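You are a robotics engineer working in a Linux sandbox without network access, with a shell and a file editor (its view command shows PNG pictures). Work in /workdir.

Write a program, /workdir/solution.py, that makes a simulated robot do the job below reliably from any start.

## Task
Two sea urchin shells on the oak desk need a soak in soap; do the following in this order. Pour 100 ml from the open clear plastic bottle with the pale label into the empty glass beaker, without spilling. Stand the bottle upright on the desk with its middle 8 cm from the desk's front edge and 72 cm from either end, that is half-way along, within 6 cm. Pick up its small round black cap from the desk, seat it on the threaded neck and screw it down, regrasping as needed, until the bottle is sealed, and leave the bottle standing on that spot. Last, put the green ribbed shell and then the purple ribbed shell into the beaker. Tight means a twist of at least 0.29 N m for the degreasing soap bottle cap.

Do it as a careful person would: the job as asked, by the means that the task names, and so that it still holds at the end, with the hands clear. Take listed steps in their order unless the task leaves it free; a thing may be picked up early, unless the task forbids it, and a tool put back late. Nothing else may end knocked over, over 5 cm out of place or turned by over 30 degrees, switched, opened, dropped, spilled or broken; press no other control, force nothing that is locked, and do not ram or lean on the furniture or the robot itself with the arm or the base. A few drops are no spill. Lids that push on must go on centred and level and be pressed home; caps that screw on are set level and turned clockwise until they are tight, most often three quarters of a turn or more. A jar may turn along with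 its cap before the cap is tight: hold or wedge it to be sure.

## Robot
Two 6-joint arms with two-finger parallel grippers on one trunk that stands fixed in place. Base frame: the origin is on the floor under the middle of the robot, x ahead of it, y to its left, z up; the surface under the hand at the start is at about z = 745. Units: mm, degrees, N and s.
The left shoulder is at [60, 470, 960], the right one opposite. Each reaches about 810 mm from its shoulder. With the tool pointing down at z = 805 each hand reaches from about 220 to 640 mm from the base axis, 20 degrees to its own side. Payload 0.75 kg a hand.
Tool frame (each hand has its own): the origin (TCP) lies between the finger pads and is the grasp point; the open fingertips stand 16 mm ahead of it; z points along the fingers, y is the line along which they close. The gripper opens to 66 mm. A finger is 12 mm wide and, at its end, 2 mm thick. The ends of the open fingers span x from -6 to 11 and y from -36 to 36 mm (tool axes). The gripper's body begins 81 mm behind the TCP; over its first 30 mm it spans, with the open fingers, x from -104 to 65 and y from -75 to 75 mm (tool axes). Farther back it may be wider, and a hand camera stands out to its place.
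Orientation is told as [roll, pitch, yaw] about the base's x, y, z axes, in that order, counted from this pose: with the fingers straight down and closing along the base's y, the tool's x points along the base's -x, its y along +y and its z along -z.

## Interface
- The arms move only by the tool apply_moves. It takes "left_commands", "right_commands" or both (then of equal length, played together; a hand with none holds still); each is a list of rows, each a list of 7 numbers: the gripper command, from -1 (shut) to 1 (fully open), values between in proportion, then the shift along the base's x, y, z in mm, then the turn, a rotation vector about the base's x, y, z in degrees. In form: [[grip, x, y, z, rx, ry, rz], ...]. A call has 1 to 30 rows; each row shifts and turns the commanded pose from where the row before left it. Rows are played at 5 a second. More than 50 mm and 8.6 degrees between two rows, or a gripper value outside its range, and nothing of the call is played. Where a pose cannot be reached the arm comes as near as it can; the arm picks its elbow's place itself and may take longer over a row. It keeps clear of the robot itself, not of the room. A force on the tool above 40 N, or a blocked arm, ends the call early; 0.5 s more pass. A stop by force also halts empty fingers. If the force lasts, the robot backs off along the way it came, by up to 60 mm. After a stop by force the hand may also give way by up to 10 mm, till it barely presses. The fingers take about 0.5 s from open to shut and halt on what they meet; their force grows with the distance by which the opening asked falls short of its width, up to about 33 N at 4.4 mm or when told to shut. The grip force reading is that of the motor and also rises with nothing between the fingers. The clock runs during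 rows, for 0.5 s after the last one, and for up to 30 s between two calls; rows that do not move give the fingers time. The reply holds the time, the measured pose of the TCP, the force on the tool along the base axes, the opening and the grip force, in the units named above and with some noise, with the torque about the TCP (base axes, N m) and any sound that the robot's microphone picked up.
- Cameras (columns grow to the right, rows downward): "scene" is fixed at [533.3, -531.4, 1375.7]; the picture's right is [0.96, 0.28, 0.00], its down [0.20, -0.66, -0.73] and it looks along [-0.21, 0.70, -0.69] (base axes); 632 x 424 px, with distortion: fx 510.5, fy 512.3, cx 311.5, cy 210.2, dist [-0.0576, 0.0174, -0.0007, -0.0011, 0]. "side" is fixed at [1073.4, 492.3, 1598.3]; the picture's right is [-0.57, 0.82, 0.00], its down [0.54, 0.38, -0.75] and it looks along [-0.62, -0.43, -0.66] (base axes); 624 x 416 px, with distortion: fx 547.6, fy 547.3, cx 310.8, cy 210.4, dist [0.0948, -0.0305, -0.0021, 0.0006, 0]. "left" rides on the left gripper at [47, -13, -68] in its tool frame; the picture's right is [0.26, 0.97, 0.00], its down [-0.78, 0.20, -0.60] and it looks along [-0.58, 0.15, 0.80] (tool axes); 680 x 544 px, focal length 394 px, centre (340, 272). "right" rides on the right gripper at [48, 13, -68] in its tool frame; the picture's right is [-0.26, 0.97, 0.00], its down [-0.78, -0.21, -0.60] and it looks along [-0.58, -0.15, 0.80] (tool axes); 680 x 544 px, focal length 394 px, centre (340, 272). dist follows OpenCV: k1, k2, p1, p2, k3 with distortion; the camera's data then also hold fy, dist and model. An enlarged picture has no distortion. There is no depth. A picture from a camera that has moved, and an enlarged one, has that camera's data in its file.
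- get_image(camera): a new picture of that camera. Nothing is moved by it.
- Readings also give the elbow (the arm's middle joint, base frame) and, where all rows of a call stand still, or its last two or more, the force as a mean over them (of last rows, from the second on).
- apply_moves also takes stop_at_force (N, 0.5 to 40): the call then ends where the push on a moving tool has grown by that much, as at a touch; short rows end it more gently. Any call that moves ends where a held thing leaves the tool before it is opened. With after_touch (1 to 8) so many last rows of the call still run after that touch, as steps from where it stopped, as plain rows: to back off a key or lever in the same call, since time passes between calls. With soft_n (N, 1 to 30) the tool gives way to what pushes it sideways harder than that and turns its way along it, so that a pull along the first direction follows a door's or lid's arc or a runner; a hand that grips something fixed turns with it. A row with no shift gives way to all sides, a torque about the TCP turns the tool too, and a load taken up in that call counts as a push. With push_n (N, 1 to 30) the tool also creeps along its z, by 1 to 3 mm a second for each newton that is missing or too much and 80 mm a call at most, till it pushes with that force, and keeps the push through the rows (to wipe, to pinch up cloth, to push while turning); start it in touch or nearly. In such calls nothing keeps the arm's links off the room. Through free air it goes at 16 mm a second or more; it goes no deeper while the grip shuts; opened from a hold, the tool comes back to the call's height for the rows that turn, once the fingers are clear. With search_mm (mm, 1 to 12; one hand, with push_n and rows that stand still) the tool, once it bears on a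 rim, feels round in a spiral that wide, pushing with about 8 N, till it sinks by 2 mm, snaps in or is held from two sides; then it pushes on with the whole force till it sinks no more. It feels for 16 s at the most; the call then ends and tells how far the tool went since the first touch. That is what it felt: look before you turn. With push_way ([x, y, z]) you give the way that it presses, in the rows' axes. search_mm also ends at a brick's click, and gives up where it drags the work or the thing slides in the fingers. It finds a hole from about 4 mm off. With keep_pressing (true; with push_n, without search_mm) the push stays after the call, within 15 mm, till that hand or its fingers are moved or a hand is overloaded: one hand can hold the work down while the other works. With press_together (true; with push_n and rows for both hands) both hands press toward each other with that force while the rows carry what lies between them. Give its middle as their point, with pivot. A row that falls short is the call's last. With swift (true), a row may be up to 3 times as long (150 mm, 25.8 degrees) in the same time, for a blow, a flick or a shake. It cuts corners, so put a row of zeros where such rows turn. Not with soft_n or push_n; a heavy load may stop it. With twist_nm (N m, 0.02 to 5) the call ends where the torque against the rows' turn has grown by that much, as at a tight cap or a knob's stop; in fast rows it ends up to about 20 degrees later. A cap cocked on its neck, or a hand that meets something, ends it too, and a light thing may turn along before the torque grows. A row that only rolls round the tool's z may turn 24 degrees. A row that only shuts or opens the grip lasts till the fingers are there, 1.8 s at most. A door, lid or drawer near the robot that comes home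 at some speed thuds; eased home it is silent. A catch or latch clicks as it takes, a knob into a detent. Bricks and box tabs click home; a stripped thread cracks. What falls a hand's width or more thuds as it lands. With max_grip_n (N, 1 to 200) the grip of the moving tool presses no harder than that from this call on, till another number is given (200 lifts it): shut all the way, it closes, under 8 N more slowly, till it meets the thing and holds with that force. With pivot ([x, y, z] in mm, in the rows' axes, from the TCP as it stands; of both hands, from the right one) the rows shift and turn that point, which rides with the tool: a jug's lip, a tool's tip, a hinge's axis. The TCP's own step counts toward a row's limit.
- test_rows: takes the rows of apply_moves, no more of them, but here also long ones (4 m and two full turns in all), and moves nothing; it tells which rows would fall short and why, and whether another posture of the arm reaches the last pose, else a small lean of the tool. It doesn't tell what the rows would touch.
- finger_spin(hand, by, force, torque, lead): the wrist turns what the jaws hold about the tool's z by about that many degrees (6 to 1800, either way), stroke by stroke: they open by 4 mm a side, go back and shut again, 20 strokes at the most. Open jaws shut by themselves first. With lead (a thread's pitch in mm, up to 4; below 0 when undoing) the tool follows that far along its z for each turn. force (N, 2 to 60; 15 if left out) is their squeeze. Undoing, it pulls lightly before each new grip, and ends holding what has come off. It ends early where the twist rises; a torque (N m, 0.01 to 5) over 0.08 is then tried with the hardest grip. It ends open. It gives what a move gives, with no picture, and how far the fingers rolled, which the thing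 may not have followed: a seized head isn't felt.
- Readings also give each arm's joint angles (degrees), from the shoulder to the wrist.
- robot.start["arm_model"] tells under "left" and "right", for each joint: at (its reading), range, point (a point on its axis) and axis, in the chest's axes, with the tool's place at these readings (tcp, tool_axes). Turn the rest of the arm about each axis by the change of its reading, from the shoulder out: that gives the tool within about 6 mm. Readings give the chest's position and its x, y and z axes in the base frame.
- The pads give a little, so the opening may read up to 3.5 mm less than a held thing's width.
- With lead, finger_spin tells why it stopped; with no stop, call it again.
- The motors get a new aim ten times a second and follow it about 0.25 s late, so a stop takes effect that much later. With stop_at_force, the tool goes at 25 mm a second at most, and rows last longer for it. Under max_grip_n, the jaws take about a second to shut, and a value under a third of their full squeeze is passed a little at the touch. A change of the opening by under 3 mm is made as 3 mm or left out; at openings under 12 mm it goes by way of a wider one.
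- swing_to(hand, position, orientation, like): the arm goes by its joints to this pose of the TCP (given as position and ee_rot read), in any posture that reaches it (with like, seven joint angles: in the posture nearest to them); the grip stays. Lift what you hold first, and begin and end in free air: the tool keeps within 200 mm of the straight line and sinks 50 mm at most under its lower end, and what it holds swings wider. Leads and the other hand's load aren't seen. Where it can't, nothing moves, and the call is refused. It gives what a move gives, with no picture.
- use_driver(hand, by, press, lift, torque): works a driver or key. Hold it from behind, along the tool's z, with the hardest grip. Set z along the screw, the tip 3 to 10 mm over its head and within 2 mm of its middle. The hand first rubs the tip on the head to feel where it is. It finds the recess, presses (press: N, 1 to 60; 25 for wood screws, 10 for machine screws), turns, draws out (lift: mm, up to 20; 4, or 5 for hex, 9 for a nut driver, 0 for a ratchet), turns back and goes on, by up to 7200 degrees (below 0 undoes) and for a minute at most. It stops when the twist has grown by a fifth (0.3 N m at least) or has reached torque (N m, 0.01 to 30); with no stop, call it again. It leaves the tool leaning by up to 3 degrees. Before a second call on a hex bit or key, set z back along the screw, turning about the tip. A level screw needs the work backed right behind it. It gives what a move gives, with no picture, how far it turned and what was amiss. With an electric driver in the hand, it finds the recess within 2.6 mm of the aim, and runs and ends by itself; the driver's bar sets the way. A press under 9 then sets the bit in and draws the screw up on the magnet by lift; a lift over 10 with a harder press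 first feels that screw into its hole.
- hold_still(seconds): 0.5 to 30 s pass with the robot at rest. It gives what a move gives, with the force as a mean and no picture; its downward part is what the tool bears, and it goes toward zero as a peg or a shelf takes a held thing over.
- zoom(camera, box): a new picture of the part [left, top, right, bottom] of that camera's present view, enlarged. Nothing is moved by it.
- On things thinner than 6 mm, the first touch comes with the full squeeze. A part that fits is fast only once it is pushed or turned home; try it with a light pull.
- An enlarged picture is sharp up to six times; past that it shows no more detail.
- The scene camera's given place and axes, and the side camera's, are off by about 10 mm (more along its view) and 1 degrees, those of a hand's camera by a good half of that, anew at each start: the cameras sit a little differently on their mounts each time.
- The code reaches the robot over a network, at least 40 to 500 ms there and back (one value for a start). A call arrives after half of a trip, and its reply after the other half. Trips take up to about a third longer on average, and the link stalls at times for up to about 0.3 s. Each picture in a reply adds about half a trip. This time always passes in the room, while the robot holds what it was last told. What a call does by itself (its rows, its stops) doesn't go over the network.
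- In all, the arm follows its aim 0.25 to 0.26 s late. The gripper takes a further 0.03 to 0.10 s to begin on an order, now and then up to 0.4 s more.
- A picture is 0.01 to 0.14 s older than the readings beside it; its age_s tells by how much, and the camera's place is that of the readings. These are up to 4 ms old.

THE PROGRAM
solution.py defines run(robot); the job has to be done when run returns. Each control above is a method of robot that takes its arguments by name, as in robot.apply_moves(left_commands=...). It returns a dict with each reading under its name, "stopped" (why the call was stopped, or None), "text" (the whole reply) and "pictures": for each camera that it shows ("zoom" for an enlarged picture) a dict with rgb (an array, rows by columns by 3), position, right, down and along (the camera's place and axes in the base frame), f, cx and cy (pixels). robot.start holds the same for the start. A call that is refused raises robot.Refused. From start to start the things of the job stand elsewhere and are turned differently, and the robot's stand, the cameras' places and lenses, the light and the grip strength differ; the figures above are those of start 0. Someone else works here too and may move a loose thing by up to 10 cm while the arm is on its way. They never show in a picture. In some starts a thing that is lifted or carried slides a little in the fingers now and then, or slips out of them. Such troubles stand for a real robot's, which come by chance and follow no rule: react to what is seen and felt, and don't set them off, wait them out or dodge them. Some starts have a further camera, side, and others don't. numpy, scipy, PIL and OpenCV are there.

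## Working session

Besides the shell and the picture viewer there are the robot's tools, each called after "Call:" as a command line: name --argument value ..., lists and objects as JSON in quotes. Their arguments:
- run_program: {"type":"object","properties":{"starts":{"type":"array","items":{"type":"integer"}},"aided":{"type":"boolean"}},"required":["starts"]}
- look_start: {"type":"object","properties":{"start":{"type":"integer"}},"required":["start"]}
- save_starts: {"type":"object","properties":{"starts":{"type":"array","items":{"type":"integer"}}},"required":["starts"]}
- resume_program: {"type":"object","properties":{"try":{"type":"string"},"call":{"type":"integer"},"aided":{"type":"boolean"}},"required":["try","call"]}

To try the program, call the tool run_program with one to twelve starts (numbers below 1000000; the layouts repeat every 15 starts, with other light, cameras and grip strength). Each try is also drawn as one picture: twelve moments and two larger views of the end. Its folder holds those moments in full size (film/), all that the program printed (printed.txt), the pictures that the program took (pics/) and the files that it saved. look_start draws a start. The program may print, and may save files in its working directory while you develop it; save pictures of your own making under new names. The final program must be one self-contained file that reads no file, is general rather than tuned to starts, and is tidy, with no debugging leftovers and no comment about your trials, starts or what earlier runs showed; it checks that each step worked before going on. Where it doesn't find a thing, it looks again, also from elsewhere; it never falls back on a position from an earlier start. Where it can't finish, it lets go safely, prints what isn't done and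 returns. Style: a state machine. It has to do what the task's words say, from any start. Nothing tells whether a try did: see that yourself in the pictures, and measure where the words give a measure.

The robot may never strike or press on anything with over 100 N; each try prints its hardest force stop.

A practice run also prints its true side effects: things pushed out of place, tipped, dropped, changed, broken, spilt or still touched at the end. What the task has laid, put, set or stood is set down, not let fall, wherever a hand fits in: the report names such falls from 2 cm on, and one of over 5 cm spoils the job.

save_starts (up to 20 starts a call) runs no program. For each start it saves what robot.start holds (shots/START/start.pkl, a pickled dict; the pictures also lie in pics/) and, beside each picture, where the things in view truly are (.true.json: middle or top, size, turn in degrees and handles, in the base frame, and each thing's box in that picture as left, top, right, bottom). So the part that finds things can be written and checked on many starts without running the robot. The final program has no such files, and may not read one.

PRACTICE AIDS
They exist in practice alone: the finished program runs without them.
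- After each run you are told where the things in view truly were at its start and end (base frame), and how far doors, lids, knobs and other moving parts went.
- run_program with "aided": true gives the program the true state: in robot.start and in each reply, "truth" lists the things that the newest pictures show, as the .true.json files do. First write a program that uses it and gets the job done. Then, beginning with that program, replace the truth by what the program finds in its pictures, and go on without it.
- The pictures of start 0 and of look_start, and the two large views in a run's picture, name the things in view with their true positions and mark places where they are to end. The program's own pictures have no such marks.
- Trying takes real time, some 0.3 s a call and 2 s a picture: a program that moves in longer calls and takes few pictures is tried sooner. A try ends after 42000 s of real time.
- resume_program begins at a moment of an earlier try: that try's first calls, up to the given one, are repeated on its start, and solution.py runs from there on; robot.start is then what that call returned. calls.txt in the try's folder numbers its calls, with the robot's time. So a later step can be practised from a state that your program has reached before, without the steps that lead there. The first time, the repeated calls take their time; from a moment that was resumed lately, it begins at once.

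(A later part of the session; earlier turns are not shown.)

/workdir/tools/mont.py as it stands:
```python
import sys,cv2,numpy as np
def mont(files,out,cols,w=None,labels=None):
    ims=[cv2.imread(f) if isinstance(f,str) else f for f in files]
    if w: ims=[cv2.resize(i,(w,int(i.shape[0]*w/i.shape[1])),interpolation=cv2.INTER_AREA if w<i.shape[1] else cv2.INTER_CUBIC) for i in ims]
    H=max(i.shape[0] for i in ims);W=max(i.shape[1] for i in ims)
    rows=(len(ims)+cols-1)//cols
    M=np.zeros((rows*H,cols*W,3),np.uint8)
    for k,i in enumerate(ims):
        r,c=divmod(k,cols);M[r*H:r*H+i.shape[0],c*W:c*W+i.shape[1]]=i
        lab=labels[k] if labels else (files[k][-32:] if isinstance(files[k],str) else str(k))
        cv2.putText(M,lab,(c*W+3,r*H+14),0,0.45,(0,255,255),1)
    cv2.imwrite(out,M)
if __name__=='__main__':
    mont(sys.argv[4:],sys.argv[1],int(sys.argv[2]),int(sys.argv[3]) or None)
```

View /workdir/runs/024_start57/film.png

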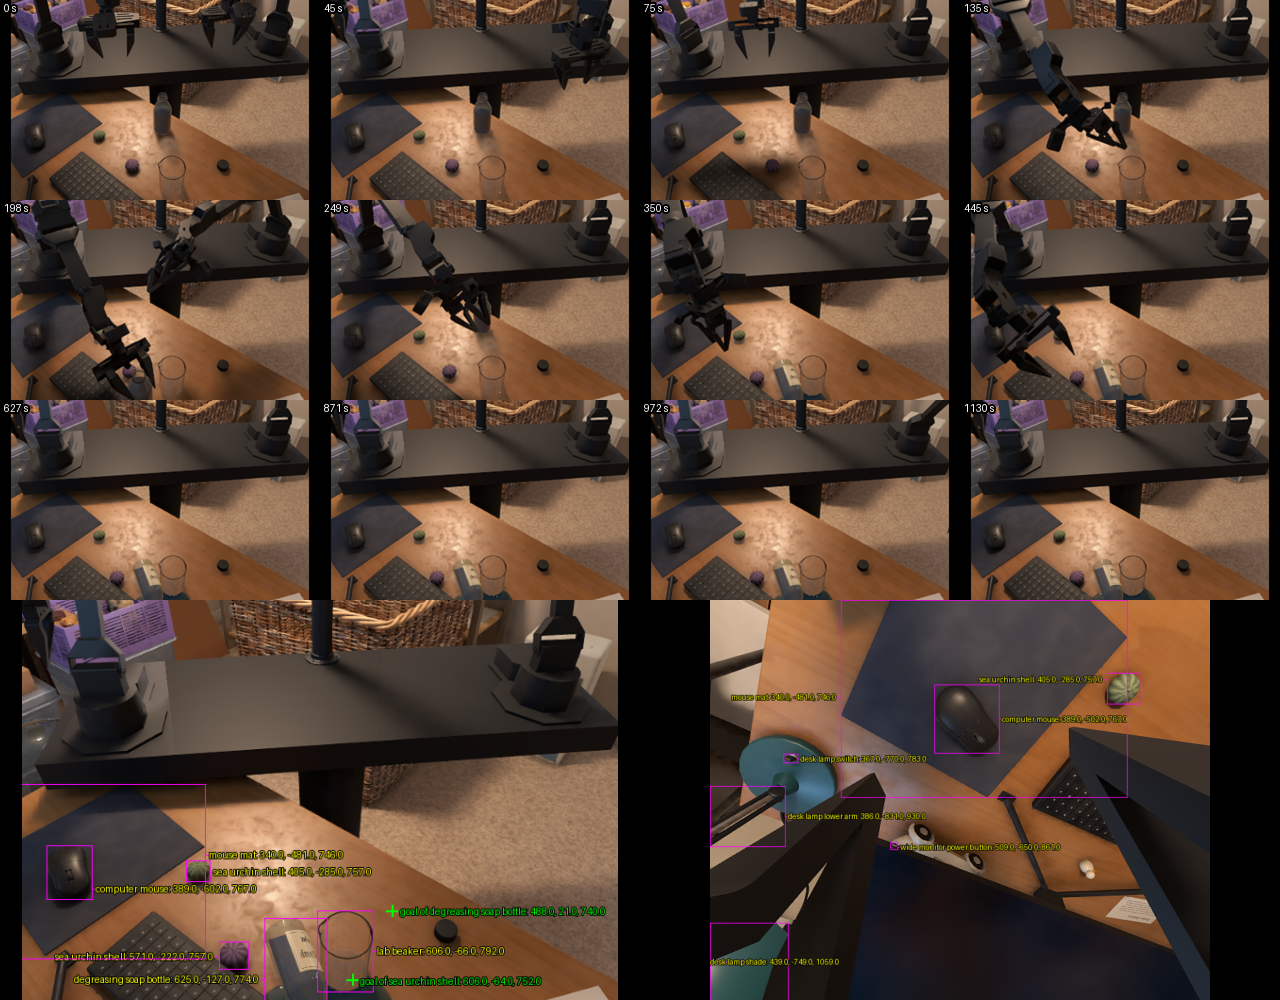

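```bash
cd /workdir && cat src/p00_head.py src/p90_job.py src/p78_handle.py
```

```text
"""Pour soap into a beaker, stand and cap the bottle, and put two shells in to soak.

The hand cameras first calibrate the arms (the zero errors of the joints and the
cameras' mounts), so that things can be measured and reached to about a millimetre.
A state machine (class Job) then does the steps in turn and checks each of them.
Units are mm, degrees, N and ml; places are in the robot's base frame.
"""
import collections
import contextlib
import copy
import itertools
from dataclasses import dataclass, replace

import cv2
import numpy as np
from scipy import ndimage, sparse
from scipy.optimize import least_squares
from scipy.sparse.csgraph import dijkstra
from scipy.spatial.distance import cdist
from scipy.spatial.transform import Rotation


POUR_ML = 100.0
DESK_HEIGHT, DESK_LENGTH = 745.0, 1440.0
SPOT_DEPTH = 80.0           # the bottle is to stand this far from the desk's front edge


# ---------------------------------------------------------------------------
# The job
# ---------------------------------------------------------------------------

SHELLS = ("green shell", "purple shell")
POURING, STANDING = "pour the soap", "stand the bottle on its spot"
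CAPPING, SOAKING = "screw the cap down", "put the {} into the beaker"
SPOT_PLAY = (22.0, 38.0)    # the bottle may be stood so far off the spot, to be in reach
SPOT_LIMIT = 47.0           # found farther off than this, it is stood anew


class Job(Handler):
    """The state machine. Each state is a method that gives the name of the next one, or
    raises a Setback; then the hands recover and the state is tried again."""

    # Where a state needs a thing in the hand: the state that fetches it.
    FETCHED_BY = {"aim_bottle": "take_bottle", "pour": "take_bottle",
                  "stand_bottle": "take_bottle", "seat_cap": "take_cap",
                  "pass_shell": "take_shell", "drop_shell": "take_shell"}
    MOST_VISITS = 9         # to any one state

    def __init__(self, robot):
        super().__init__(robot)
        self.to_do = [POURING, STANDING, CAPPING, *map(SOAKING.format, SHELLS)]
        self.shells = list(SHELLS)
        self.holds_tried = np.zeros(2 * len(POURING_HOLDS))
        self.holder = None      # the arm that steadies the bottle
        self.pouring = self.cap_way = self.capping = self.relay = None

    def run(self, state="survey"):
        visits, trouble = collections.Counter(), None
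        while state != "done":
            visits[state] += 1
            if visits[state] > self.MOST_VISITS:
                self.give_up()
                break
            try:
                if trouble:
                    state = self.recover(state, trouble)
                self.checkpoint(state)
                state, trouble = getattr(self, state)(), None
            except Setback as setback:
                print(f"Setback in {state}: {setback}")
                log(f"SETBACK in {state}: {setback}")
                trouble = setback
        print("Not done: " + "; ".join(self.to_do) if self.to_do else "The job is done.")

    @property
    def carrier(self):
        return next((arm for arm in self.arms if arm.hold), None)

    def tick_off(self, step):
        self.to_do = [other for other in self.to_do if other != step]

    @property
    def busy(self):
        return [arm for arm in self.arms if arm.hold or arm is self.holder]

    def recover(self, state, trouble):
        """Clears the empty hands away, lays down what has slid, finds what is missing, and
        gives the state to go on in."""
        missing = trouble.name if isinstance(trouble, Missing) else None
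        if self.carrier and self.carrier.hold.name == missing:
            self.withdraw(self.carrier)
        self.end_pouring(rise=70.0 * (missing == "beaker"))
        for arm in self.arms:
            if arm not in self.busy:
                self.withdraw(arm)
        if self.carrier and (isinstance(trouble, BadHold) or state in self.FETCHED_BY.values()):
            self.put_back(self.carrier)
        if missing in SHELLS and state != "take_shell":
            return "check_shell"
        if missing and not self.search(missing, self.busy):
            raise Setback(f"the {missing} was not found")
        if self.carrier:
            return {"pour": "aim_bottle", "screw_cap": "seat_cap"}.get(state, state)
        if state == "screw_cap" and "cap" in self.world.places:
            return "take_cap"
        return self.FETCHED_BY.get(state, state)

    def end_pouring(self, rise=0.0):
        """Turns the bottle upright again, so much higher than it was, if it is tilted."""
        pouring = self.pouring
        if pouring and pouring.tilt:
            if self.carrier:
                pouring.beaker = pouring.beaker + rise * UP
                pouring.swing(0.0)
            pouring.tilt = 0.0

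    def give_up(self):
        """Sets down what is held and clears the hands."""
        with contextlib.suppress(Setback):
            self.end_pouring()
            if self.carrier:
                self.put_back(self.carrier)
        for arm in sorted(self.arms, key=lambda arm: arm is self.holder):
            with contextlib.suppress(Setback):
                self.withdraw(arm)

    def survey(self):
        """Calibrates the arms, and finds the things and the desk."""
        self.calibrate()
        self.find_things()
        self.find_desk()
        for name in SHAPES:
            if name not in self.world.places and not self.search(name):
                raise Setback(f"the {name} was not found")
        return "take_bottle"

    def feet(self):
        """Places for the bottle, on or near the asked spot, each with the cost of the work
        that is left to do round it."""
        spot = np.r_[self.world.desk.spot[:2], self.world.top]
        for foot in np.vstack([spot, *(spot + circle(radius, 8) for radius in SPOT_PLAY)]):
            world = self.world.imagined("bottle", foot)
            cost = (level_distance(foot, spot) / 14.0) ** 2
            if CAPPING in self.to_do:
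                cost += least_cost(cap_ways(world, foot))
            for name in self.shells:
                cost += min(least_cost(best_grasp(world, arm, name, world.places[name])
                                       for arm in self.arms), 200.0)
            yield foot, cost

    def standing(self, arm, hold, feet):
        """The best way to stand the bottle, held like this, on one of feet."""
        return min((grasp_at(self.world, arm, hold, foot, cost) for foot, cost in feet),
                   key=lambda way: way.cost)

    def take_bottle(self):
        world, ways, feet = self.world, [], list(self.feet())
        foot, to_pour = world.places["bottle"], POURING in self.to_do
        for k, (arm, hold) in enumerate(itertools.product(self.arms, POURING_HOLDS)):
            cost = 25.0 * self.holds_tried[k] + self.standing(arm, hold, feet).cost
            if to_pour:
                cost += least_cost(pour_ways(world, arm, hold, foot))
            ways.append(grasp_at(world, arm, hold, foot, cost))
        way = cheapest(ways, "take the bottle")
        if to_pour:
            self.locate("beaker", way.arm)
        self.pick_up(way)
        self.holds_tried += [other is way for other in ways]
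        self.ring("lifted", way.arm)
        return "aim_bottle" if to_pour else "stand_bottle"

    def aim_bottle(self):
        arm = self.carrier
        for way in pour_ways(self.world, arm, arm.hold, arm.pose[0]):
            self.pouring = Pouring(self, arm, way, self.pouring)
            if self.pouring.watchable():
                self.pouring.aim()
                return "pour"
        raise BadHold("there is no way to pour")

    def pour(self):
        pouring = self.pouring
        pouring.fill()
        self.tick_off(POURING)
        print(f"Poured {pouring.content:.0f} ml.")
        self.end_pouring()
        self.keep("gend", pouring.picture()); log("end read", pouring.gauge.read(self.kept["gend"])); self.kept["bk"] = pouring.beaker; self.ring("poured", self.carrier)
        self.park(pouring.watcher)
        return "stand_bottle"

    def stand_bottle(self):
        arm = self.carrier
        way = cheapest([self.standing(arm, arm.hold, self.feet())], "stand the bottle", BadHold)
        self.set_down(arm, way.foot, way.azimuth)
        self.park(arm)
        return "steady_bottle" if CAPPING in self.to_do else "inspect"

    def steady_bottle(self):
        """One hand takes hold of the standing bottle, after the other has measured its place."""
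        places = self.world.places
        ways = [way for way in cap_ways(self.world, places["bottle"]) if np.isfinite(way.cost)]
        if not ways or level_distance(places["bottle"], self.world.desk.spot) > SPOT_LIMIT:
            return "take_bottle"
        self.cap_way = way = cheapest(ways, "cap the bottle")
        log("cap way", way.cost, way.steadying.arm.name, way.steadying.azimuth, way.hold.axis, way.hold.bend, way.stroke[[0, -1]])
        holder = way.steadying.arm
        self.locate("bottle", self.other(holder))
        seen = places["bottle"]
        self.park(self.other(holder))
        self.grasp(way.steadying)
        log("holder less capper", places["bottle"] - seen, way.steadying.hold.point(holder.pose) - seen)
        if level_distance(places["bottle"], seen) < 7.0:
            places["bottle"] = np.r_[seen[:2], places["bottle"][2]]
        self.holder = holder
        self.tick_off(STANDING)
        return "take_cap"

    def take_cap(self):
        capper = self.other(self.holder)
        way = grasp_at(self.world, capper, self.cap_way.hold, self.world.places["cap"],
                       crowd=self.world.crowd(capper))
        if not np.isfinite(way.cost):
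            return "free_bottle"
        self.pick_up(way)
        return "seat_cap"

    def seat_cap(self):
        capping = Capping(self, self.carrier, self.cap_way.stroke)
        capping.seat()
        self.capping = capping
        return "screw_cap"

    def screw_cap(self):
        self.capping.screw()
        self.tick_off(CAPPING)
        self.shapes["bottle"] = CAPPED_BOTTLE
        return "free_bottle"

    def free_bottle(self):
        for arm in (self.other(self.holder), self.holder):
            self.withdraw(arm)
        self.holder = None
        return "steady_bottle" if CAPPING in self.to_do else "take_shell"

    def take_shell(self):
        if self.shells[0] not in self.world.places:
            return "check_shell"
        way = cheapest(shell_ways(self.world, self.shells[0]), f"take the {self.shells[0]}")
        arm, self.relay = way.grasp.arm, way.relay
        log("shell way", self.shells[0], arm.name, way.cost, way.grasp.hold.axis, way.relay and way.relay.foot)
        self.park(self.other(arm))
        if self.relay is None:
            self.locate("beaker", arm)
        self.pick_up(way.grasp)
        return "drop_shell" if self.relay is None else "pass_shell"

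    def pass_shell(self):
        """Lays the shell down within the other hand's reach."""
        self.set_down(self.carrier, self.relay.foot, self.relay.azimuth)
        return "take_shell"

    def drop_shell(self):
        """Lowers the shell into the beaker as far as the fingers fit, and lets it go."""
        arm, places = self.carrier, self.world.places
        hold, opening = arm.hold, arm.width + RELEASE_PLAY
        drop = cheapest(drops(self.world, arm, hold), "reach the beaker", BadHold)
        place = places["beaker"] + release_place(hold, drop.axes, opening)
        self.go(arm, arm.kin.inverse(place + HOVER * UP, drop.axes, drop.bend), within=2.0)
        self.check_hold(arm)
        view = self.look(arm)
        hold.foot = hold.foot + self.shift_in_hand(arm, view)
        places["beaker"] = self.confirm("beaker", [view])
        place = places["beaker"] + release_place(hold, drop.axes, opening)
        self.ease(arm, place + 18.0 * UP, drop.axes)
        self.confirm("beaker", [self.look(arm)])
        self.ease(arm, place, drop.axes)
        self.check_hold(arm)
        arm.hold = None
        self.set_grip(arm, opening)
        self.glide(arm, place + HOVER * UP, speed=8.0)
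        self.set_grip(arm, FULL_OPENING)
        return "check_shell"

    def check_shell(self):
        """Looks for the shell in the beaker and, if it is not there, on the desk."""
        name, beaker = self.shells[0], self.world.places["beaker"]
        for arm in sorted(self.arms, key=lambda arm: level_distance(arm.pose[0], beaker)):
            view = self.look_at(arm, beaker + 70.0 * UP, *CLOSE_SIGHTS, ("beaker",))
            if view and shows_afloat(view, name, beaker):
                self.keep("after" + name[0], view)
                self.world.places.pop(name, None)
                self.tick_off(SOAKING.format(self.shells.pop(0)))
                return "take_shell" if self.shells else "inspect"
            self.park(arm)
        if not self.search(name):
            raise Setback(f"the {name} was not found")
        return "take_shell"

    def inspect(self):
        """Checks that the capped bottle is still on its spot, and clears the hands."""
        places = self.world.places
        arms = sorted(self.arms, key=lambda arm: level_distance(arm.pose[0], places["bottle"]))
        self.park(arms[1])
        self.locate("bottle", arms[0])
        self.park(arms[0])
        if level_distance(places["bottle"], self.world.desk.spot) > SPOT_LIMIT:
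            self.to_do = [STANDING]
            return "take_bottle"
        self.tick_off(STANDING)
        return "done"


def run(robot):
    Job(robot).run()


# ---------------------------------------------------------------------------
# Picking up and setting down
# ---------------------------------------------------------------------------

class Handler(Crew):
    """A crew that also picks things up and sets them down."""

    def confirm(self, name, views, free=LEVEL, foot=None):
        """Checks that the views show the thing about where it is noted; gives its place."""
        shape = self.shapes[name]
        noted = (self.world.places[name] if foot is None else foot) + shape.height * UP
        centre, fit, seen = refine(shape, views, noted, free=free)
        log("confirm", name, len(views), centre - noted, "%.2f %.1f" % (fit, seen))
        if fit < shape.least_fit or seen < 0.45:
            raise Missing(name)
        return centre - shape.height * UP

    def grasp(self, way):
        """Measures the thing's place, reaches for it and shuts the fingers on it."""
        arm, hold, places = way.arm, way.hold, self.world.places
        self.set_grip(arm, FULL_OPENING)
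        afar = self.locate(hold.name, arm)
        place, axes = hold.pose(places[hold.name], way.azimuth)
        self.go(arm, arm.kin.inverse(place - APPROACH * axes[:, 2], axes, hold.bend), within=2.0)
        near = self.look(arm)
        self.confirm(hold.name, [near], near.axes.T[:2])
        if unit(near.origin - place) @ unit(afar.origin - place) < 0.9:
            places[hold.name] = self.confirm(hold.name, [afar, near], np.eye(3))
        else:
            places[hold.name] = self.confirm(hold.name, [near])
        place, axes = hold.pose(places[hold.name], way.azimuth)
        self.ease(arm, place - (45.0 if hold.name == "bottle" else 22.0) * axes[:, 2], axes)
        self.confirm(hold.name, [self.look(arm)], near.axes.T[:2])
        self.ease(arm, place - 6.0 * axes[:, 2], axes)      # settling must not meet the desk
        self.glide(arm, place, axes, speed=3.0)
        self.squeeze(arm, hold.name)

    def pick_up(self, way):
        self.grasp(way)
        arm, foot = way.arm, self.world.places.pop(way.hold.name)
        place, axes = arm.pose
        centred = (foot - place) @ axes * [1.0, 0.0, 1.0]
        log("in hand less planned", centred - way.hold.foot)
        arm.hold = replace(way.hold, foot=centred, taken_from=foot)
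        self.glide(arm, place + LIFT * UP, rest=3)
        arm.learn()
        self.check_hold(arm)

    def ease(self, arm, place, axes, within=1.0):
        """Glides slowly to a pose in free air and settles there."""
        self.glide(arm, place, axes, speed=8.0)
        self.settle(arm, arm.solve(place, axes), within)

    def squeeze(self, arm, name, force=None):
        usual, least, most = GRIPS[name]
        self.set_grip(arm, 0.0, force or usual)
        log("squeeze", name, arm.width, self.reply[arm.name + "_gripper_force"])
        if arm.width > most and name != "bottle":       # the fingertips may drag on the desk
            self.set_grip(arm, FULL_OPENING)
            self.glide(arm, arm.pose[0] + 2.5 * UP, speed=3.0)
            self.set_grip(arm, 0.0, force or usual)
            log("squeeze again", name, arm.width)
        if not least < arm.width < most:
            raise Missing(name, "is not between the fingers")

    def check_hold(self, arm):
        if arm.width < GRIPS[arm.hold.name][1]:
            raise Missing(arm.hold.name, "has slipped out of the fingers")

    def shift_in_hand(self, arm, view):
        """How far the hand's own camera shows a small thing to be from its place in the
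        fingers, tool axes. It is 0 if the picture does not tell."""
        hold, shape, (_, axes) = arm.hold, SHAPES[arm.hold.name], arm.pose
        expected = hold.point(arm.pose, shape.height)
        centre, fit, seen = refine(shape, [view], expected, axes @ hold.axis, axes.T[:2])
        log("in hand", hold.name, (centre - expected) @ axes, "%.2f %.1f" % (fit, seen))
        return (centre - expected) @ axes * (fit > shape.sure_fit and seen > 0.3)

    def carry(self, arm, place, axes):
        """Takes the held thing to this pose of the tool, low over the desk if it can."""
        goal = arm.kin.inverse(place, axes, arm.hold.bend)
        path = carrying_path(self.world, arm, place, axes)
        if path is None:
            path = self.world.route(arm, goal)
        if path is None:
            raise BadHold(f"there is no free way for the {arm.hold.name}")
        self.follow(arm, path, speed=20.0, rest=3)
        self.settle(arm, goal, 1.5)
        self.check_hold(arm)

    def set_down(self, arm, foot, azimuth):
        """Lowers the held thing until the desk bears it, and lets go of it."""
        place, axes = arm.hold.pose(foot, azimuth)
        self.carry(arm, place + 26.0 * UP, axes)
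        for height in np.arange(18.0, -30.0, -4.0):
            self.glide(arm, place + height * UP, axes, speed=4.0, rest=1)
            if (arm.pose[0] - place)[2] > height + 4.0:
                break
        log("touched at", height, arm.pose[0] - place, arm.force)
        self.let_go(arm)

    def put_back(self, arm):
        """Sets the held thing, which may hang lower than it did, down on a free place: where
        it was taken from, or near there."""
        hold = arm.hold
        feet = np.vstack([hold.taken_from, self.world.free_spots(hold.name)])
        ways = [grasp_at(self.world, arm, hold, foot, 0.2 * level_distance(foot, hold.taken_from),
                         crowd=self.world.crowd(arm)) for foot in feet]
        way = cheapest(ways, f"lay the {hold.name} down")
        arm.hold = replace(hold, foot=hold.foot - SLIDE * hold.axis)
        self.set_down(arm, way.foot, way.azimuth)

    def let_go(self, arm):
        """Opens the fingers and draws the hand back, noting the place of what it held."""
        if arm.hold:
            self.world.places[arm.hold.name] = np.r_[arm.hold.point(arm.pose)[:2], self.world.top]
            arm.hold = None
        self.set_grip(arm, FULL_OPENING)
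        place, axes = arm.pose
        self.glide(arm, place - APPROACH * axes[:, 2])

    def withdraw(self, arm):
        """Takes a hand that holds nothing back and up, out of the way of all things."""
        if joint_distance(arm.joints, arm.home) > 5.0:
            with contextlib.suppress(Setback):
                if arm.hold or arm.pose[0][2] < self.world.top + 200.0:
                    self.let_go(arm)
                    raised = arm.joints - [0.0, 15.0, 0.0, 0.0, 0.0, 0.0]
                    if self.world.room(arm, raised[None], crowd=self.world.crowd(arm)) > 10.0:
                        self.follow(arm, [raised])
            self.set_grip(arm, FULL_OPENING)
            self.park(arm)
```

```bash
cd /workdir && cat src/p80_pour.py src/p75_hold.py
```

```text
# ---------------------------------------------------------------------------
# Pouring
# ---------------------------------------------------------------------------

BOTTLE_HEIGHT, NECK_RADIUS = 158.0, 13.0
# For each tilt, where the lip goes: how far short of the beaker's axis, how far over its rim.
TILTS = (0.0, 20.0, 40.0, 55.0, 65.0, 75.0, 85.0, 100.0)
LIP_SHORT = (88.0, 66.0, 42.0, 24.0, 14.0, 12.0, 11.0, 9.0)
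LIP_OVER = (98.0, 98.0, 89.0, 70.0, 52.0, 33.0, 22.0, 17.0)
POURING_HOLDS = [Hold.planned("bottle", dip, 75.0, (0.0, 0.0, -5.0), -1.0) for dip in (16.0, 23.0)]


def pour_pose(hold, beaker, azimuth, side, tilt):
    """The tool's pose for the bottle tilted to the hand's left (side 1) or right (-1)."""
    tilt = np.asarray(tilt, float)
    frame = axis_turn(2, azimuth)
    axes = frame @ axis_turn(0, -side * tilt) @ hold.upright
    lip = hold.foot + np.array([0.0, side * NECK_RADIUS, BOTTLE_HEIGHT]) @ hold.upright
    short, over = (np.interp(tilt, TILTS, table)[..., None] for table in (LIP_SHORT, LIP_OVER))
    aim = beaker + (SHAPES["beaker"].height + over) * UP - side * short * frame[..., 1]
    return aim - axes @ lip, axes


@dataclass
class PourWay:
    cost: float
    azimuth: float
    side: float


def pour_ways(world, arm, hold, start):
    """Ways to tilt the bottle, brought from start, over the beaker; the best come first."""
    beaker, ways = world.places["beaker"], []
    azimuths, awkward = azimuths_for(arm, beaker, 50.0)
    for side in (1.0, -1.0):
        places, axes = pour_pose(hold, beaker, azimuths[:, None], side, np.arange(0.0, 105.0, 8.0))
        joints = arm.kin.inverse(places, axes, hold.bend)
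        in_sight = 3.0 * side * arm.side        # the bottle had best be beyond the watcher
        cost = awkward + in_sight + 0.02 * level_distance(places[:, 0], start) + np.maximum(
            way_cost(world, arm, joints, 5.0, opening=58.0, load=NO_LOAD, ignore=("bottle",)),
            way_cost(world, arm, joints, 8.0, opening=58.0, load=hold.load,
                     ignore=("bottle", "beaker")))
        ways += [PourWay(*way, side) for way in zip(cost, azimuths) if np.isfinite(way[0])]
    return sorted(ways, key=lambda way: way.cost)


class Gauge:
    """Reads the beaker's content in the pictures of a camera that stands still.

    On the near wall the surface shows as a thin bright line, and the glass bottom as two.
    On the far wall the dark soap ends sharply at the height of the surface."""

    RADIUS, ML_PER_MM = 32.85, 3.39
    STEP = 0.2
    HEIGHTS = np.arange(-8.0, 66.0, STEP)

    def __init__(self, foot):
        self.foot = foot
        self.bottom_seen = np.zeros_like(self.HEIGHTS)      # the best sign of it at each height

    def walls(self, view):
        """Log colours on the near and on the far wall, along slightly slanted level lines:
        by height, slant and spoke."""
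        across = np.linspace(-1.0, 1.0, 33)
        spokes = self.RADIUS * heading(bearing(self.foot - view.origin) + 42.0 * across)
        heights = self.HEIGHTS[:, None, None] + np.outer(np.linspace(-3.0, 3.0, 25), across)
        rungs = self.foot + heights[..., None] * UP
        logs = np.log(cv2.GaussianBlur(view.rgb.astype(np.float32), (0, 0), 1.0) + 8.0)
        return [sampled(logs, view.project(points).reshape(len(rungs), -1, 2)).reshape(rungs.shape)
                for points in (rungs - spokes, rungs + spokes)]

    def above(self, values, height):
        return np.roll(values, -round(height / self.STEP), axis=0)

    @staticmethod
    def share(contrast):
        """About what share of each line's spokes has a clear contrast."""
        return np.nan_to_num(np.tanh(contrast / 0.15)).clip(0.0).mean(axis=-1)

    def read(self, view):
        """The content in ml; 0 while there is no more than a puddle."""
        near, far = self.walls(view)
        grey, red, heights = near.mean(axis=-1), far[..., 0], self.HEIGHTS
        line = self.share(grey - np.maximum(self.above(grey, -0.8), self.above(grey, 0.8)))
        edge = self.share(self.above(red, 0.8) - self.above(red, -0.8) - 0.03).max(axis=1)
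        bottom_seen = np.maximum(self.bottom_seen, (line + self.above(line, -1.4)).max(axis=1))
        bottom = heights[(bottom_seen * (heights < 11.0)).argmax()]
        surface = line.max(axis=1) + 0.5 * ndimage.maximum_filter1d(edge, 21)
        surface *= (heights > bottom + 6.5) & (heights < 62.0)
        content = self.ML_PER_MM * (heights[surface.argmax()] - bottom) * (surface.max() > 0.72)
        if content > 45.0:          # a puddle's rim may pass for the bottom
            self.bottom_seen = bottom_seen
        return content


class Pouring:
    """One pour, watched by the other hand's camera.

    The soap clings in the neck until the bottle is tipped some degrees past the tilt at
    which it stops running. So the bottle is tipped slowly until the first gush comes;
    for the rest it is tipped briefly too far and left at the tilt that gives the amount."""

    FIRST_TILT, LAST_TILT = 76.0, 104.0
    BLIND_TILT = 95.0               # with nothing seen by then, the watcher looks from elsewhere
    ML_PER_DEGREE = 10.5
    CLING = 7.5                     # degrees from where it stops to where it starts anew
    FIRST_GUSH, CLOSE_ENOUGH = 26.0, 5.0

    def __init__(self, crew, arm, way, before=None):
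        """If a pour was broken off, before is that one."""
        self.crew, self.arm, self.way = crew, arm, way
        self.watcher = crew.other(arm)
        self.beaker = crew.world.places["beaker"]
        self.tilt = self.content = 0.0
        self.stops_at = before.stops_at if before else 0.0
        self.blind_sights = before.blind_sights if before else []
        self.width = self.overview = self.gauge = None
        self.reads = []

    def pose(self, tilt):
        return pour_pose(self.arm.hold, self.beaker, self.way.azimuth, self.way.side, tilt)

    def joints(self, tilts):
        return self.arm.kin.inverse(*self.pose(tilts), self.arm.hold.bend)

    def crowd(self):
        """Balls over all that the pouring arm sweeps through."""
        return self.crew.world.balls(self.arm, self.joints(np.arange(0.0, 105.0, 13.0)))

    def vantages(self):
        """The watcher's postures, the best first: near, low, and with oak behind the beaker."""
        world, target = self.crew.world, self.beaker + 30.0 * UP
        joints, eyes = world.vantages(self.watcher, target, (230, 280, 340, 400, 470),
                                      (15, 20, 26, 33), ("beaker",), self.crowd(), 34.0)
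        sights = unit(target - eyes)
        cost = (np.abs(np.degrees(np.arcsin(-sights[:, 2])) - 20.0)
                + 0.06 * np.linalg.norm(target - eyes, axis=1)
                + 25.0 * (sights @ world.desk.inward).clip(0.0)
                + 0.04 * joint_distance(joints, self.watcher.joints)
                + sum(50.0 * (sights @ blind > 0.95) for blind in self.blind_sights))
        return joints[np.argsort(cost)]

    def watchable(self):
        """Whether the watcher can check the beaker's place from above, then watch it fill."""
        rim = self.beaker + SHAPES["beaker"].height * UP
        above, _ = self.crew.world.vantages(self.watcher, rim, *RIM_SIGHTS, ("beaker",),
                                            self.crowd())
        return len(above) > 10 and len(self.vantages()) > 10

    def picture(self):
        corners = np.vstack([circle(42.0, 12) + self.beaker + z * UP for z in (-5.0, 90.0)])
        return self.crew.zoom(self.overview, corners)

    def swing(self, tilt):
        count = int(abs(tilt - self.tilt) / 4.0) + 2
        path = self.joints(np.linspace(self.tilt, tilt, count)[1:])
        self.crew.follow(self.arm, path, speed=20.0, rest=3)
        self.tilt = tilt

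    def tip(self, *tilts):
        """Plays one row for each tilt, if the bottle still sits in the fingers as it did."""
        if abs(self.arm.width - self.width) > 1.6:
            raise BadHold("the bottle has slid in the fingers")
        self.crew.send(self.arm, self.arm.orders_along(self.joints(np.array(tilts))))
        self.tilt = tilts[-1]

    def await_calm(self):
        """Reads the beaker's content once nothing more is running into it."""
        for _ in range(12):
            view = self.picture()
            before, self.content = self.content, self.gauge.read(view)
            self.crew.keep("g%d" % self.crew.robot.count, view); self.reads.append(round(self.content))
            if abs(self.content - before) < 2.0:
                return
            self.crew.pause(1.0)

    def check_places(self):
        """Has the watcher check that the beaker is still there, and that the bottle sits in
        the fingers as it was gripped. Gives the beaker's place as the watcher sees it."""
        crew, arm = self.crew, self.arm
        foot = arm.hold.point(arm.pose)
        bottle, view = crew.measure("bottle", foot, self.watcher, SLANT_SIGHTS,
                                 crew.world.balls(arm, arm.joints, load=NO_LOAD))
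        log("watcher sees bottle", None if bottle is None else bottle - foot); crew.keep("collar", view)
        beaker, _ = crew.measure("beaker", self.beaker, self.watcher, RIM_SIGHTS, self.crowd())
        log("watcher sees", None if beaker is None else beaker - self.beaker)
        if beaker is None or level_distance(beaker, self.beaker) > 12.0:
            raise Missing("beaker")
        expected = [foot, foot + beaker - self.beaker]      # the arms' measures differ a little
        if bottle is None or level_distance(expected, bottle).min() > 9.0:
            raise BadHold("the bottle has slid in the fingers")
        self.width = arm.width
        return beaker

    def aim(self):
        """Brings the bottle's mouth over the beaker, and takes the watcher to where it has a
        good sight of the beaker's lower half."""
        crew = self.crew
        crew.carry(self.arm, *self.pose(0.0))
        crew.ring("carried", self.arm)
        seen = self.check_places()
        self.swing(self.FIRST_TILT)
        crew.settle(self.arm, self.joints(self.tilt), 1.0)
        crew.ring("tilted", self.arm)
        rim = circle(60.0, 8) + seen + SHAPES["beaker"].height * UP
        crew.confirm("beaker", [crew.zoom(crew.look(self.watcher), rim)], foot=seen)
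        crew.go(self.watcher, self.vantages()[0], within=3.0)
        self.overview, self.gauge = crew.look(self.watcher), Gauge(seen)

    def fill(self):
        """Pours until the beaker holds the amount; what it holds is then in content."""
        self.await_calm()
        limit = min(self.BLIND_TILT + 3.0 * len(self.blind_sights), self.LAST_TILT)
        while self.content < self.FIRST_GUSH and self.tilt < limit:
            self.tip(*[self.tilt + 1.0] * 3)
            self.await_calm()
            self.stops_at = max(self.stops_at, self.tilt)
        log("first gush", self.tilt, self.reads); self.reads = []
        if self.content < self.FIRST_GUSH:
            self.blind_sights.append(unit(self.beaker + 30.0 * UP - self.overview.origin))
            raise Setback("no soap is seen in the beaker")
        if self.tilt < self.stops_at - 2.0:
            self.swing(self.stops_at - 2.0)
        if self.content < POUR_ML - 35.0:
            rest = self.stops_at + (POUR_ML - 12.0 - self.content) / self.ML_PER_DEGREE
            self.gush(max(self.stops_at + self.CLING, rest), 3, rest)
        cling = self.CLING
        while self.content < POUR_ML - self.CLOSE_ENOUGH:
            if self.stops_at > self.LAST_TILT or cling > 2.0 * self.CLING:
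                raise Setback("no more soap comes")
            cling += 0.7 * (self.gush(self.stops_at + cling, 1, self.stops_at - 2.0) < 2.5)

    def gush(self, peak, rows, rest):
        """Tips the bottle to peak for so many rows, then back to rest; gives the gain in ml."""
        before = self.content
        self.tip((self.tilt + peak) / 2.0, *[peak] * rows, (peak + rest) / 2.0, rest, rest)
        self.await_calm()
        log("tip", "%.1f %.1f %.1f" % (self.stops_at, peak - self.stops_at, rest), rows, self.reads); self.reads = []
        if self.content < before - 10.0:
            raise Missing("beaker", "no longer shows what was in it")
        self.stops_at += (self.content - before) / self.ML_PER_DEGREE
        return self.content - before


# ---------------------------------------------------------------------------
# Ways to hold things
# ---------------------------------------------------------------------------

# Balls (height, radius) along the axis of each thing that is carried.
CARRIED = {"bottle": [(20, 32), (50, 32), (80, 32), (104, 30), (128, 21), (148, 18)],
           "cap": [(8, 18)], "green shell": [(12, 20)], "purple shell": [(12, 21)]}
# The squeeze for each thing, and the least and the most that the opening then reads.
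GRIPS = {"bottle": (200.0, 46.0, 61.5), "cap": (14.0, 27.0, 37.0),
         "green shell": (6.0, 33.0, 45.0), "purple shell": (6.0, 35.0, 47.0)}
FULL_OPENING = 66.0
APPROACH = 65.0             # the last, straight part of the way to a thing
LIFT = 32.0                 # things are carried this far over the desk where they can be
SLIDE = 15.0                # about how far a thing slides in the fingers, if it does


@dataclass
class Hold:
    """How a thing sits in the fingers."""
    name: str
    upright: np.ndarray     # the tool's axes when it stands upright, at azimuth 0
    foot: np.ndarray        # the middle of its foot, tool axes
    bend: float             # the posture of the wrist
    taken_from: np.ndarray | None = None

    @classmethod
    def planned(cls, name, dip, height, gripped_at, bend):
        """The thing's axis, at this height, passes through gripped_at (tool axes)."""
        upright = tool_axes(0.0, dip)
        return cls(name, upright, np.array(gripped_at) - height * (UP @ upright), bend)

    @property
    def axis(self):
        return UP @ self.upright

    @property
    def load(self):
        return np.array([np.r_[self.foot + z * self.axis, r] for z, r in CARRIED[self.name]])

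    def pose(self, foot, azimuth):
        """The tool's pose that stands the thing's foot there."""
        axes = axis_turn(2, azimuth) @ self.upright
        return foot - axes @ self.foot, axes

    def point(self, pose, height=0.0):
        """Where the thing's axis is at this height, for this pose of the tool."""
        return pose[0] + pose[1] @ (self.foot + height * self.axis)

    def azimuth(self, axes):
        return bearing((axes @ self.upright.T)[..., 0])


def fingertip_holds(name):
    """Holds of a low thing from above, each with a cost that grows with the hand's slant."""
    return [(Hold.planned(name, dip, SHAPES[name].height, (2.0, 0.0, 11.0), bend),
             (90.0 - dip) / 6.0)
            for dip in (90.0, 82.0, 74.0, 66.0, 58.0, 52.0) for bend in (1.0, -1.0)]


def azimuths_for(arm, place, spread=60.0):
    """Directions in which the hand may point at this place, and how awkward each is."""
    offsets = np.arange(-spread, spread + 1.0, 5.0)
    return bearing(place - arm.kin.shoulder) + offsets, (offsets / 25.0) ** 2


def way_cost(world, arm, joints, least=6.0, **options):
    """How poor each way (a row of postures) is; infinite if it is blocked or jerky."""
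    room = world.room(arm, joints, low=True, **options).min(axis=-1)
    smooth = np.abs(np.diff(joints, axis=-2)).max(axis=(-1, -2)) < 40.0
    stretch = ((62.0 - joints[..., 2].min(axis=-1)).clip(0.0) / 7.0) ** 2
    bend = np.abs(joints[..., 4] - arm.zero[4]).min(axis=-1)
    cost = ((30.0 - room).clip(0.0) / 6.0) ** 2 + stretch + (17.0 - bend).clip(0.0) / 2.0
    return np.where(smooth & (room > least) & (bend > LEAST_BEND), cost, np.inf)


def approaches(world, arm, hold, foot, **options):
    """Azimuths from which the open hand can reach the thing along its z, and their costs."""
    azimuths, cost = azimuths_for(arm, foot, 60.0 if hold.name == "bottle" else 100.0)
    place, axes = hold.pose(foot, azimuths[:, None])
    joints = arm.kin.inverse(place - np.linspace(0.0, APPROACH, 4)[:, None] * axes[..., 2], axes,
                             hold.bend)
    cost += way_cost(world, arm, joints, opening=FULL_OPENING, load=NO_LOAD, ignore=(hold.name,),
                     **options)
    return azimuths, cost if world.fits(hold.name, foot) else cost + np.inf


@dataclass
class Grasp:
    cost: float
    arm: Arm
    hold: Hold
    foot: np.ndarray
    azimuth: float


def grasp_at(world, arm, hold, foot, extra=0.0, **options):
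    """The best way for this arm to have this hold on a thing that stands at foot."""
    azimuths, costs = approaches(world, arm, hold, foot, **options)
    return Grasp(costs.min() + extra, arm, hold, foot, azimuths[costs.argmin()])


def least_cost(ways):
    return min((way.cost for way in ways), default=np.inf)


def cheapest(ways, what, failure=Setback):
    best = min(ways, key=lambda way: way.cost, default=None)
    if best is None or not np.isfinite(best.cost):
        raise failure(f"there is no way to {what}")
    return best


def carrying_path(world, arm, place, axes):
    """Postures that take the held thing, upright and as low as it can go, to this pose of
    the tool: up, across or round what is in the way, and down. None if there is no way."""
    (start, start_axes), hold = arm.pose, arm.hold
    crowd = world.crowd(arm)
    halfway = from_rotvec(to_rotvec(axes @ start_axes.T) / 2.0) @ start_axes
    aside = np.cross(UP, unit((place - start) * [1, 1, 0]))
    lowest = max(start[2], place[2], world.top + LIFT - (axes @ hold.foot)[2])
    best, best_cost = None, np.inf
    for rise, detour in zip(*grid((0, 20, 45, 75, 110, 150), (0, 50, -50, 100, -100, 160, -160))):
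        if 0.1 * rise + 0.01 * abs(detour) < best_cost:
            via = (start + place) / 2.0 + detour * aside
            level = [(np.r_[point[:2], lowest + rise], turn)
                     for point, turn in ((start, start_axes), (via, halfway), (place, axes))]
            path = arm.kin.straight([(start, start_axes), *level, (place, axes)], hold.bend)
            room = world.room(arm, path, low=True, crowd=crowd)
            wanted = min(room[0], room[-1], 22.0) - 2.0
            cost = 0.1 * rise + 0.01 * abs(detour) + max(wanted - room.min(), 0.0)
            if (room.min() > max(min(wanted, 8.0), -50.0) and cost < best_cost
                    and np.abs(np.diff(path, axis=0)).max() < 20.0
                    and np.abs(path[:, 4] - arm.zero[4]).min() > LEAST_BEND - 1.0):
                best, best_cost = path, cost
    return best
```

```bash
cd /workdir && sed -n 60,160p runs/024_start57/calls.txt | cut -c1-150; ls runs/024_start57 runs/024_start57/pics | head -90 | tr '\n' ' '; cat dev/lib.py
```

```text
60 151.8 s apply_moves
61 151.9 s get_image
62 153.9 s apply_moves
63 155.4 s apply_moves
64 155.6 s get_image
65 157.9 s apply_moves
66 159.4 s apply_moves
67 161.3 s apply_moves
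68 163.5 s apply_moves
69 165.6 s apply_moves
70 165.8 s get_image
71 167.0 s hold_still
72 172.3 s apply_moves
73 173.8 s apply_moves
74 175.2 s apply_moves
75 176.7 s apply_moves
76 178.1 s apply_moves
77 179.6 s apply_moves
78 181.1 s apply_moves
79 181.2 s get_image
80 187.4 s apply_moves
81 187.6 s get_image
82 187.8 s zoom
83 191.2 s apply_moves
84 191.4 s get_image
85 191.6 s zoom
86 193.4 s apply_moves
87 194.5 s swing_to
88 195.5 s swing_to
89 198.2 s apply_moves
90 198.3 s get_image
91 198.6 s zoom
92 200.1 s apply_moves
93 201.2 s swing_to
94 202.2 s swing_to
95 204.3 s apply_moves
96 204.5 s get_image
97 206.0 s apply_moves
98 208.5 s apply_moves
99 210.8 s apply_moves
100 212.3 s apply_moves
101 217.6 s apply_moves
102 224.4 s apply_moves
103 225.2 s apply_moves
104 226.7 s apply_moves
105 228.1 s apply_moves
106 229.8 s apply_moves
107 231.1 s apply_moves
108 232.3 s apply_moves
109 233.8 s apply_moves
110 236.3 s apply_moves
111 238.8 s apply_moves
112 240.0 s hold_still
113 247.0 s apply_moves
114 248.0 s swing_to
115 249.0 s swing_to
116 251.7 s apply_moves
117 251.8 s get_image
118 253.4 s apply_moves
119 256.5 s apply_moves
120 256.7 s get_image
121 260.8 s apply_moves
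122 260.9 s get_image
123 266.2 s apply_moves
124 267.2 s swing_to
125 268.3 s swing_to
126 271.1 s apply_moves
127 271.3 s get_image
128 273.4 s apply_moves
129 274.9 s apply_moves
130 276.4 s apply_moves
131 277.9 s apply_moves
132 279.3 s apply_moves
133 279.5 s get_image
134 281.9 s apply_moves
135 283.3 s apply_moves
136 284.8 s apply_moves
137 286.2 s apply_moves
138 287.7 s apply_moves
139 289.2 s apply_moves
140 291.0 s apply_moves
141 293.3 s apply_moves
142 295.9 s apply_moves
143 296.1 s get_image
144 297.3 s hold_still
145 303.0 s apply_moves
146 304.4 s apply_moves
147 305.9 s apply_moves
148 307.4 s apply_moves
149 310.3 s apply_moves
150 312.9 s apply_moves
151 315.2 s apply_moves
152 316.7 s apply_moves
153 318.0 s apply_moves
154 319.2 s swing_to
155 323.5 s apply_moves
156 327.8 s apply_moves
157 328.0 s get_image
158 332.1 s apply_moves
159 338.2 s apply_moves
160 338.6 s get_image
runs/024_start57: calls.txt cp_1.10.pkl cp_1028.70.pkl cp_1125.40.pkl cp_1129.80.pkl cp_126.30.pkl cp_167.00.pkl cp_240.00.pkl cp_297.30.pkl cp_481.90.pkl cp_653.50.pkl cp_840.00.pkl film film.png kept.pkl out.txt pics printed.txt solution.py  runs/024_start57/pics: 000_left.json 000_left.png 000_right.json 000_right.png 000_scene.json 000_scene.png 000_side.json 000_side.png 007_left.json 007_left.png 009_left.json 009_left.png 012_left.json 012_left.png 014_left.json 014_left.png 017_left.json 017_left.png 019_left.json 019_left.png 022_left.json 022_left.png 024_left.json 024_left.png 027_left.json 027_left.png 030_left.json 030_left.png 034_right.json 034_right.png 036_right.json 036_right.png 039_right.json 039_right.png 041_right.json 041_right.png 044_right.json 044_right.png 046_right.json 046_right.png 049_right.json 049_right.png 051_right.json 051_right.png 054_right.json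 054_right.png 057_right.json 057_right.png 061_left.json 061_left.png 067_right.json 067_right.png 070_right.json 070_right.png 079_right.json 079_right.png 082_right.json 082_right.png 089_right.json 089_right.png 099_right.json 099_right.png 102_left.json 102_left.png 103_zoom.json 103_zoom.png 105_left.json 105_left.png import glob,pickle,sys,os
exec(compile(''.join(open(f).read() for f in sorted(glob.glob('/workdir/src/p*.py'))),'/workdir/view/all.py','exec'))
open('/workdir/view/all.py','w').write(''.join(open(f).read() for f in sorted(glob.glob('/workdir/src/p*.py'))))
np.set_printoptions(suppress=True,linewidth=200,precision=2)

import warnings; warnings.simplefilter('ignore')
sys.path.insert(0,'/workdir/tools')
from mont import mont
LAY={0:(-135,(488,92),(459,-39),(625,99),(566,170),(450,-164),(523,-81)),1:(-90,(380,210),(397,89),(510,349),(380,320),(506,-53),(555,114)),2:(-135,(488,92),(430,-4),(547,20),(566,170),(349,-168),(503,-81)),3:(-90,(330,210),(419,256),(510,262),(330,320),(444,22),(445,124)),4:(-90,(380,160),(449,250),(534,135),(380,270),(458,-26),(425,85)),5:(-90,(380,160),(373,69),(525,296),(380,270),(463,88),(518,150)),6:(-135,(488,21),(439,-120),(601,-107),(566,99),(438,-282),(522,-185)),7:(-90,(380,210),(393,246),(525,279),(380,320),(475,21),(554,42)),8:(-90,(380,160),(431,148),(541,299),(380,270),(528,-48),(463,44)),9:(-90,(430,160),(496,107),(587,247),(430,270),(471,0),(546,-20)),10:(-90,(330,210),(390,48),(433,253),(330,320),(487,0),(428,143)),11:(-135,(382,-85),(427,-188),(521,-63),(460,-7),(337,-248),(418,-291)),12:(-135,(488,21),(392,-66),(606,-68),(566,99),(405,-285),(535,-176)),13:(-90,(330,160),(384,169),(501,187),(330,270),(433,-16),(511,99)),14:(-90,(330,210),(323,75),(461,258),(330,320),(420,58),(497,110))}
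NAMES=['goal','bottle','beaker','cap','green shell','purple shell']
def true_xy(s,name): return np.array(LAY[s%15][1+NAMES.index(name)],float)
def load_cal(s):
    arms,V,*_=pickle.load(open(f'/workdir/runs/006_start{s}/cal.pkl','rb'))
    for v in V: v.place()
    return arms,V
def fake_world(s):
    st=pickle.load(open(f'/workdir/shots/{s%15}/start.pkl','rb'))
    arms=[Arm(n,st) for n in ('left','right')]
    for a in arms: a.motor=a.home.copy()
    w=World(arms)
    w.places={n:np.r_[true_xy(s,n),745.] for n in NAMES[1:]}
    w.desk=Desk(np.r_[true_xy(s,'goal'),745.],heading(LAY[s%15][0]+90.))
    return arms,w
_LOG=[None]
def log(*a):
    if _LOG[0] is None: _LOG[0]=open('out.txt','w') if not os.getcwd().endswith('dev') else sys.stdout
    print(*a,file=_LOG[0],flush=True)
def load_run(path):
    key,arms,world,views,pairs,cov=pickle.load(open(path,'rb'))
    for v in views: v.tones=None
    return arms,world,views
def dev_crew(robot,cls=None):
    """a crew with the cached calibration of this start"""
    c=(cls or Crew)(robot)
    key=np.r_[robot.start['left_position'],robot.start['right_position']]
    for path in sorted(glob.glob('/workdir/dev/cache/*.pkl')):
        k,zs,places,top,spot,inward,s=pickle.load(open(path,'rb'))
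        if np.abs(k-key).max()<1.0:
            for a,(z,m,e) in zip(c.arms,zs): a.zero,a.mount,a.extra_lead=z,m,e
            c.world.places,c.world.top,c.world.desk=places,top,Desk(spot,inward)
            c.s=s
            for a in c.arms: c.park(a)
            return c
    raise RuntimeError('no cache')
def save(name,view):
    rgb=view.rgb if hasattr(view,'rgb') else view
    cv2.imwrite(name,rgb[...,::-1])
def truth(reply,*words):
    return [(t['name'],t.get('centre'),{k:v for k,v in t.items() if k not in('name','centre','size','box','yaw','foot_top_z')}) for t in reply.get('truth',[]) if any(w in t['name'] for w in words)]
def _keep(self,name,view):
    self.__dict__.setdefault('kept',{})[name]=view; view.tones=None
    save(name+'.png',view); pickle.dump(self.kept,open('kept.pkl','wb'))
def _tr(self,word):
    if 'truth' not in self.robot.start: return ''
    out={}
    for cam in ('scene','left'):
        for t in self.robot.get_image(camera=cam).get('truth',[]):
            if word in t['name']: out[tuple(t['centre'])]={k:v for k,v in t.items() if k not in('name','centre','size','box','foot_top_z')}
        if out: break
    return out
Crew.keep=_keep; Crew.tr=_tr
class Counting:
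    def __init__(s,r,n=0): s._r=r; s.count=n
    def __getattr__(s,k):
        v=getattr(s._r,k)
        if k in('start','Refused'): return v
        def f(**a):
            s.count+=1; r=v(**a)
            if r.get('sound') or 'ound' in r.get('text','').replace('around',''): log('SOUND',s.count,r['text'][-160:].replace('\n',' '))
            return r
        return f
def _checkpoint(self,state):
    self.pause(0.5)
    log('##',state,'call',self.robot.count,'t %.0f'%self.reply['t'])
    r,k,cal=self.robot,self.__dict__.pop('kept',{}),self.calibration; self.robot=None; self.calibration=None
    pickle.dump((self,state,r.count),open('cp_%.2f.pkl'%self.reply['t'],'wb')); self.robot,self.kept,self.calibration=r,k,cal
def _ring(self,tag,arm):
    t=self.tr('soap bottle'); c=arm.hold.point(arm.pose,79.)
    if t:
        k=min(t,key=lambda k:np.linalg.norm(c-k)); ax=arm.pose[1]@arm.hold.axis
        log('truth',tag,np.array(k)-c,'tilt',t[k]['tilt'],'vs %.0f'%np.degrees(np.arccos(ax[2])),'w',arm.width)
    v=self.look(arm); self.keep('own'+tag,v); self.kept['hold'+tag]=(copy.copy(arm.hold),arm.pose)
Job.checkpoint=_checkpoint; Crew.ring=_ring
def _keep(self,name,view):
    self.__dict__.setdefault('kept',{})[name]=view; view.tones=None
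Crew.keep=_keep
def dev_run(robot,cached=True,state='take_bottle',prep=None):
    import traceback
    c=None
    try:
        if robot.start['t']>0:
            path=sorted(glob.glob('/workdir/runs/*/cp_%.2f.pkl'%robot.start['t']))[-1]
            c,state,n=pickle.load(open(path,'rb')); c.robot=Counting(robot,n)
        else:
            try: assert cached; c=dev_crew(Counting(robot),Job)
            except (RuntimeError,AssertionError): c=Job(Counting(robot)); state='survey'
        if prep: state=prep(c) or state
        c.run(state)
        if 'truth' not in robot.start: pass
    except Exception: log(traceback.format_exc()[-900:]); print('EXC')
    K={k:v for k,v in getattr(c,'kept',{}).items() if not (k[0]=='g' and k[1:].isdigit())}
    for v in K.values():
        if hasattr(v,'tones'): v.tones=None
    pickle.dump(K,open('kept.pkl','wb')); log('END')
```

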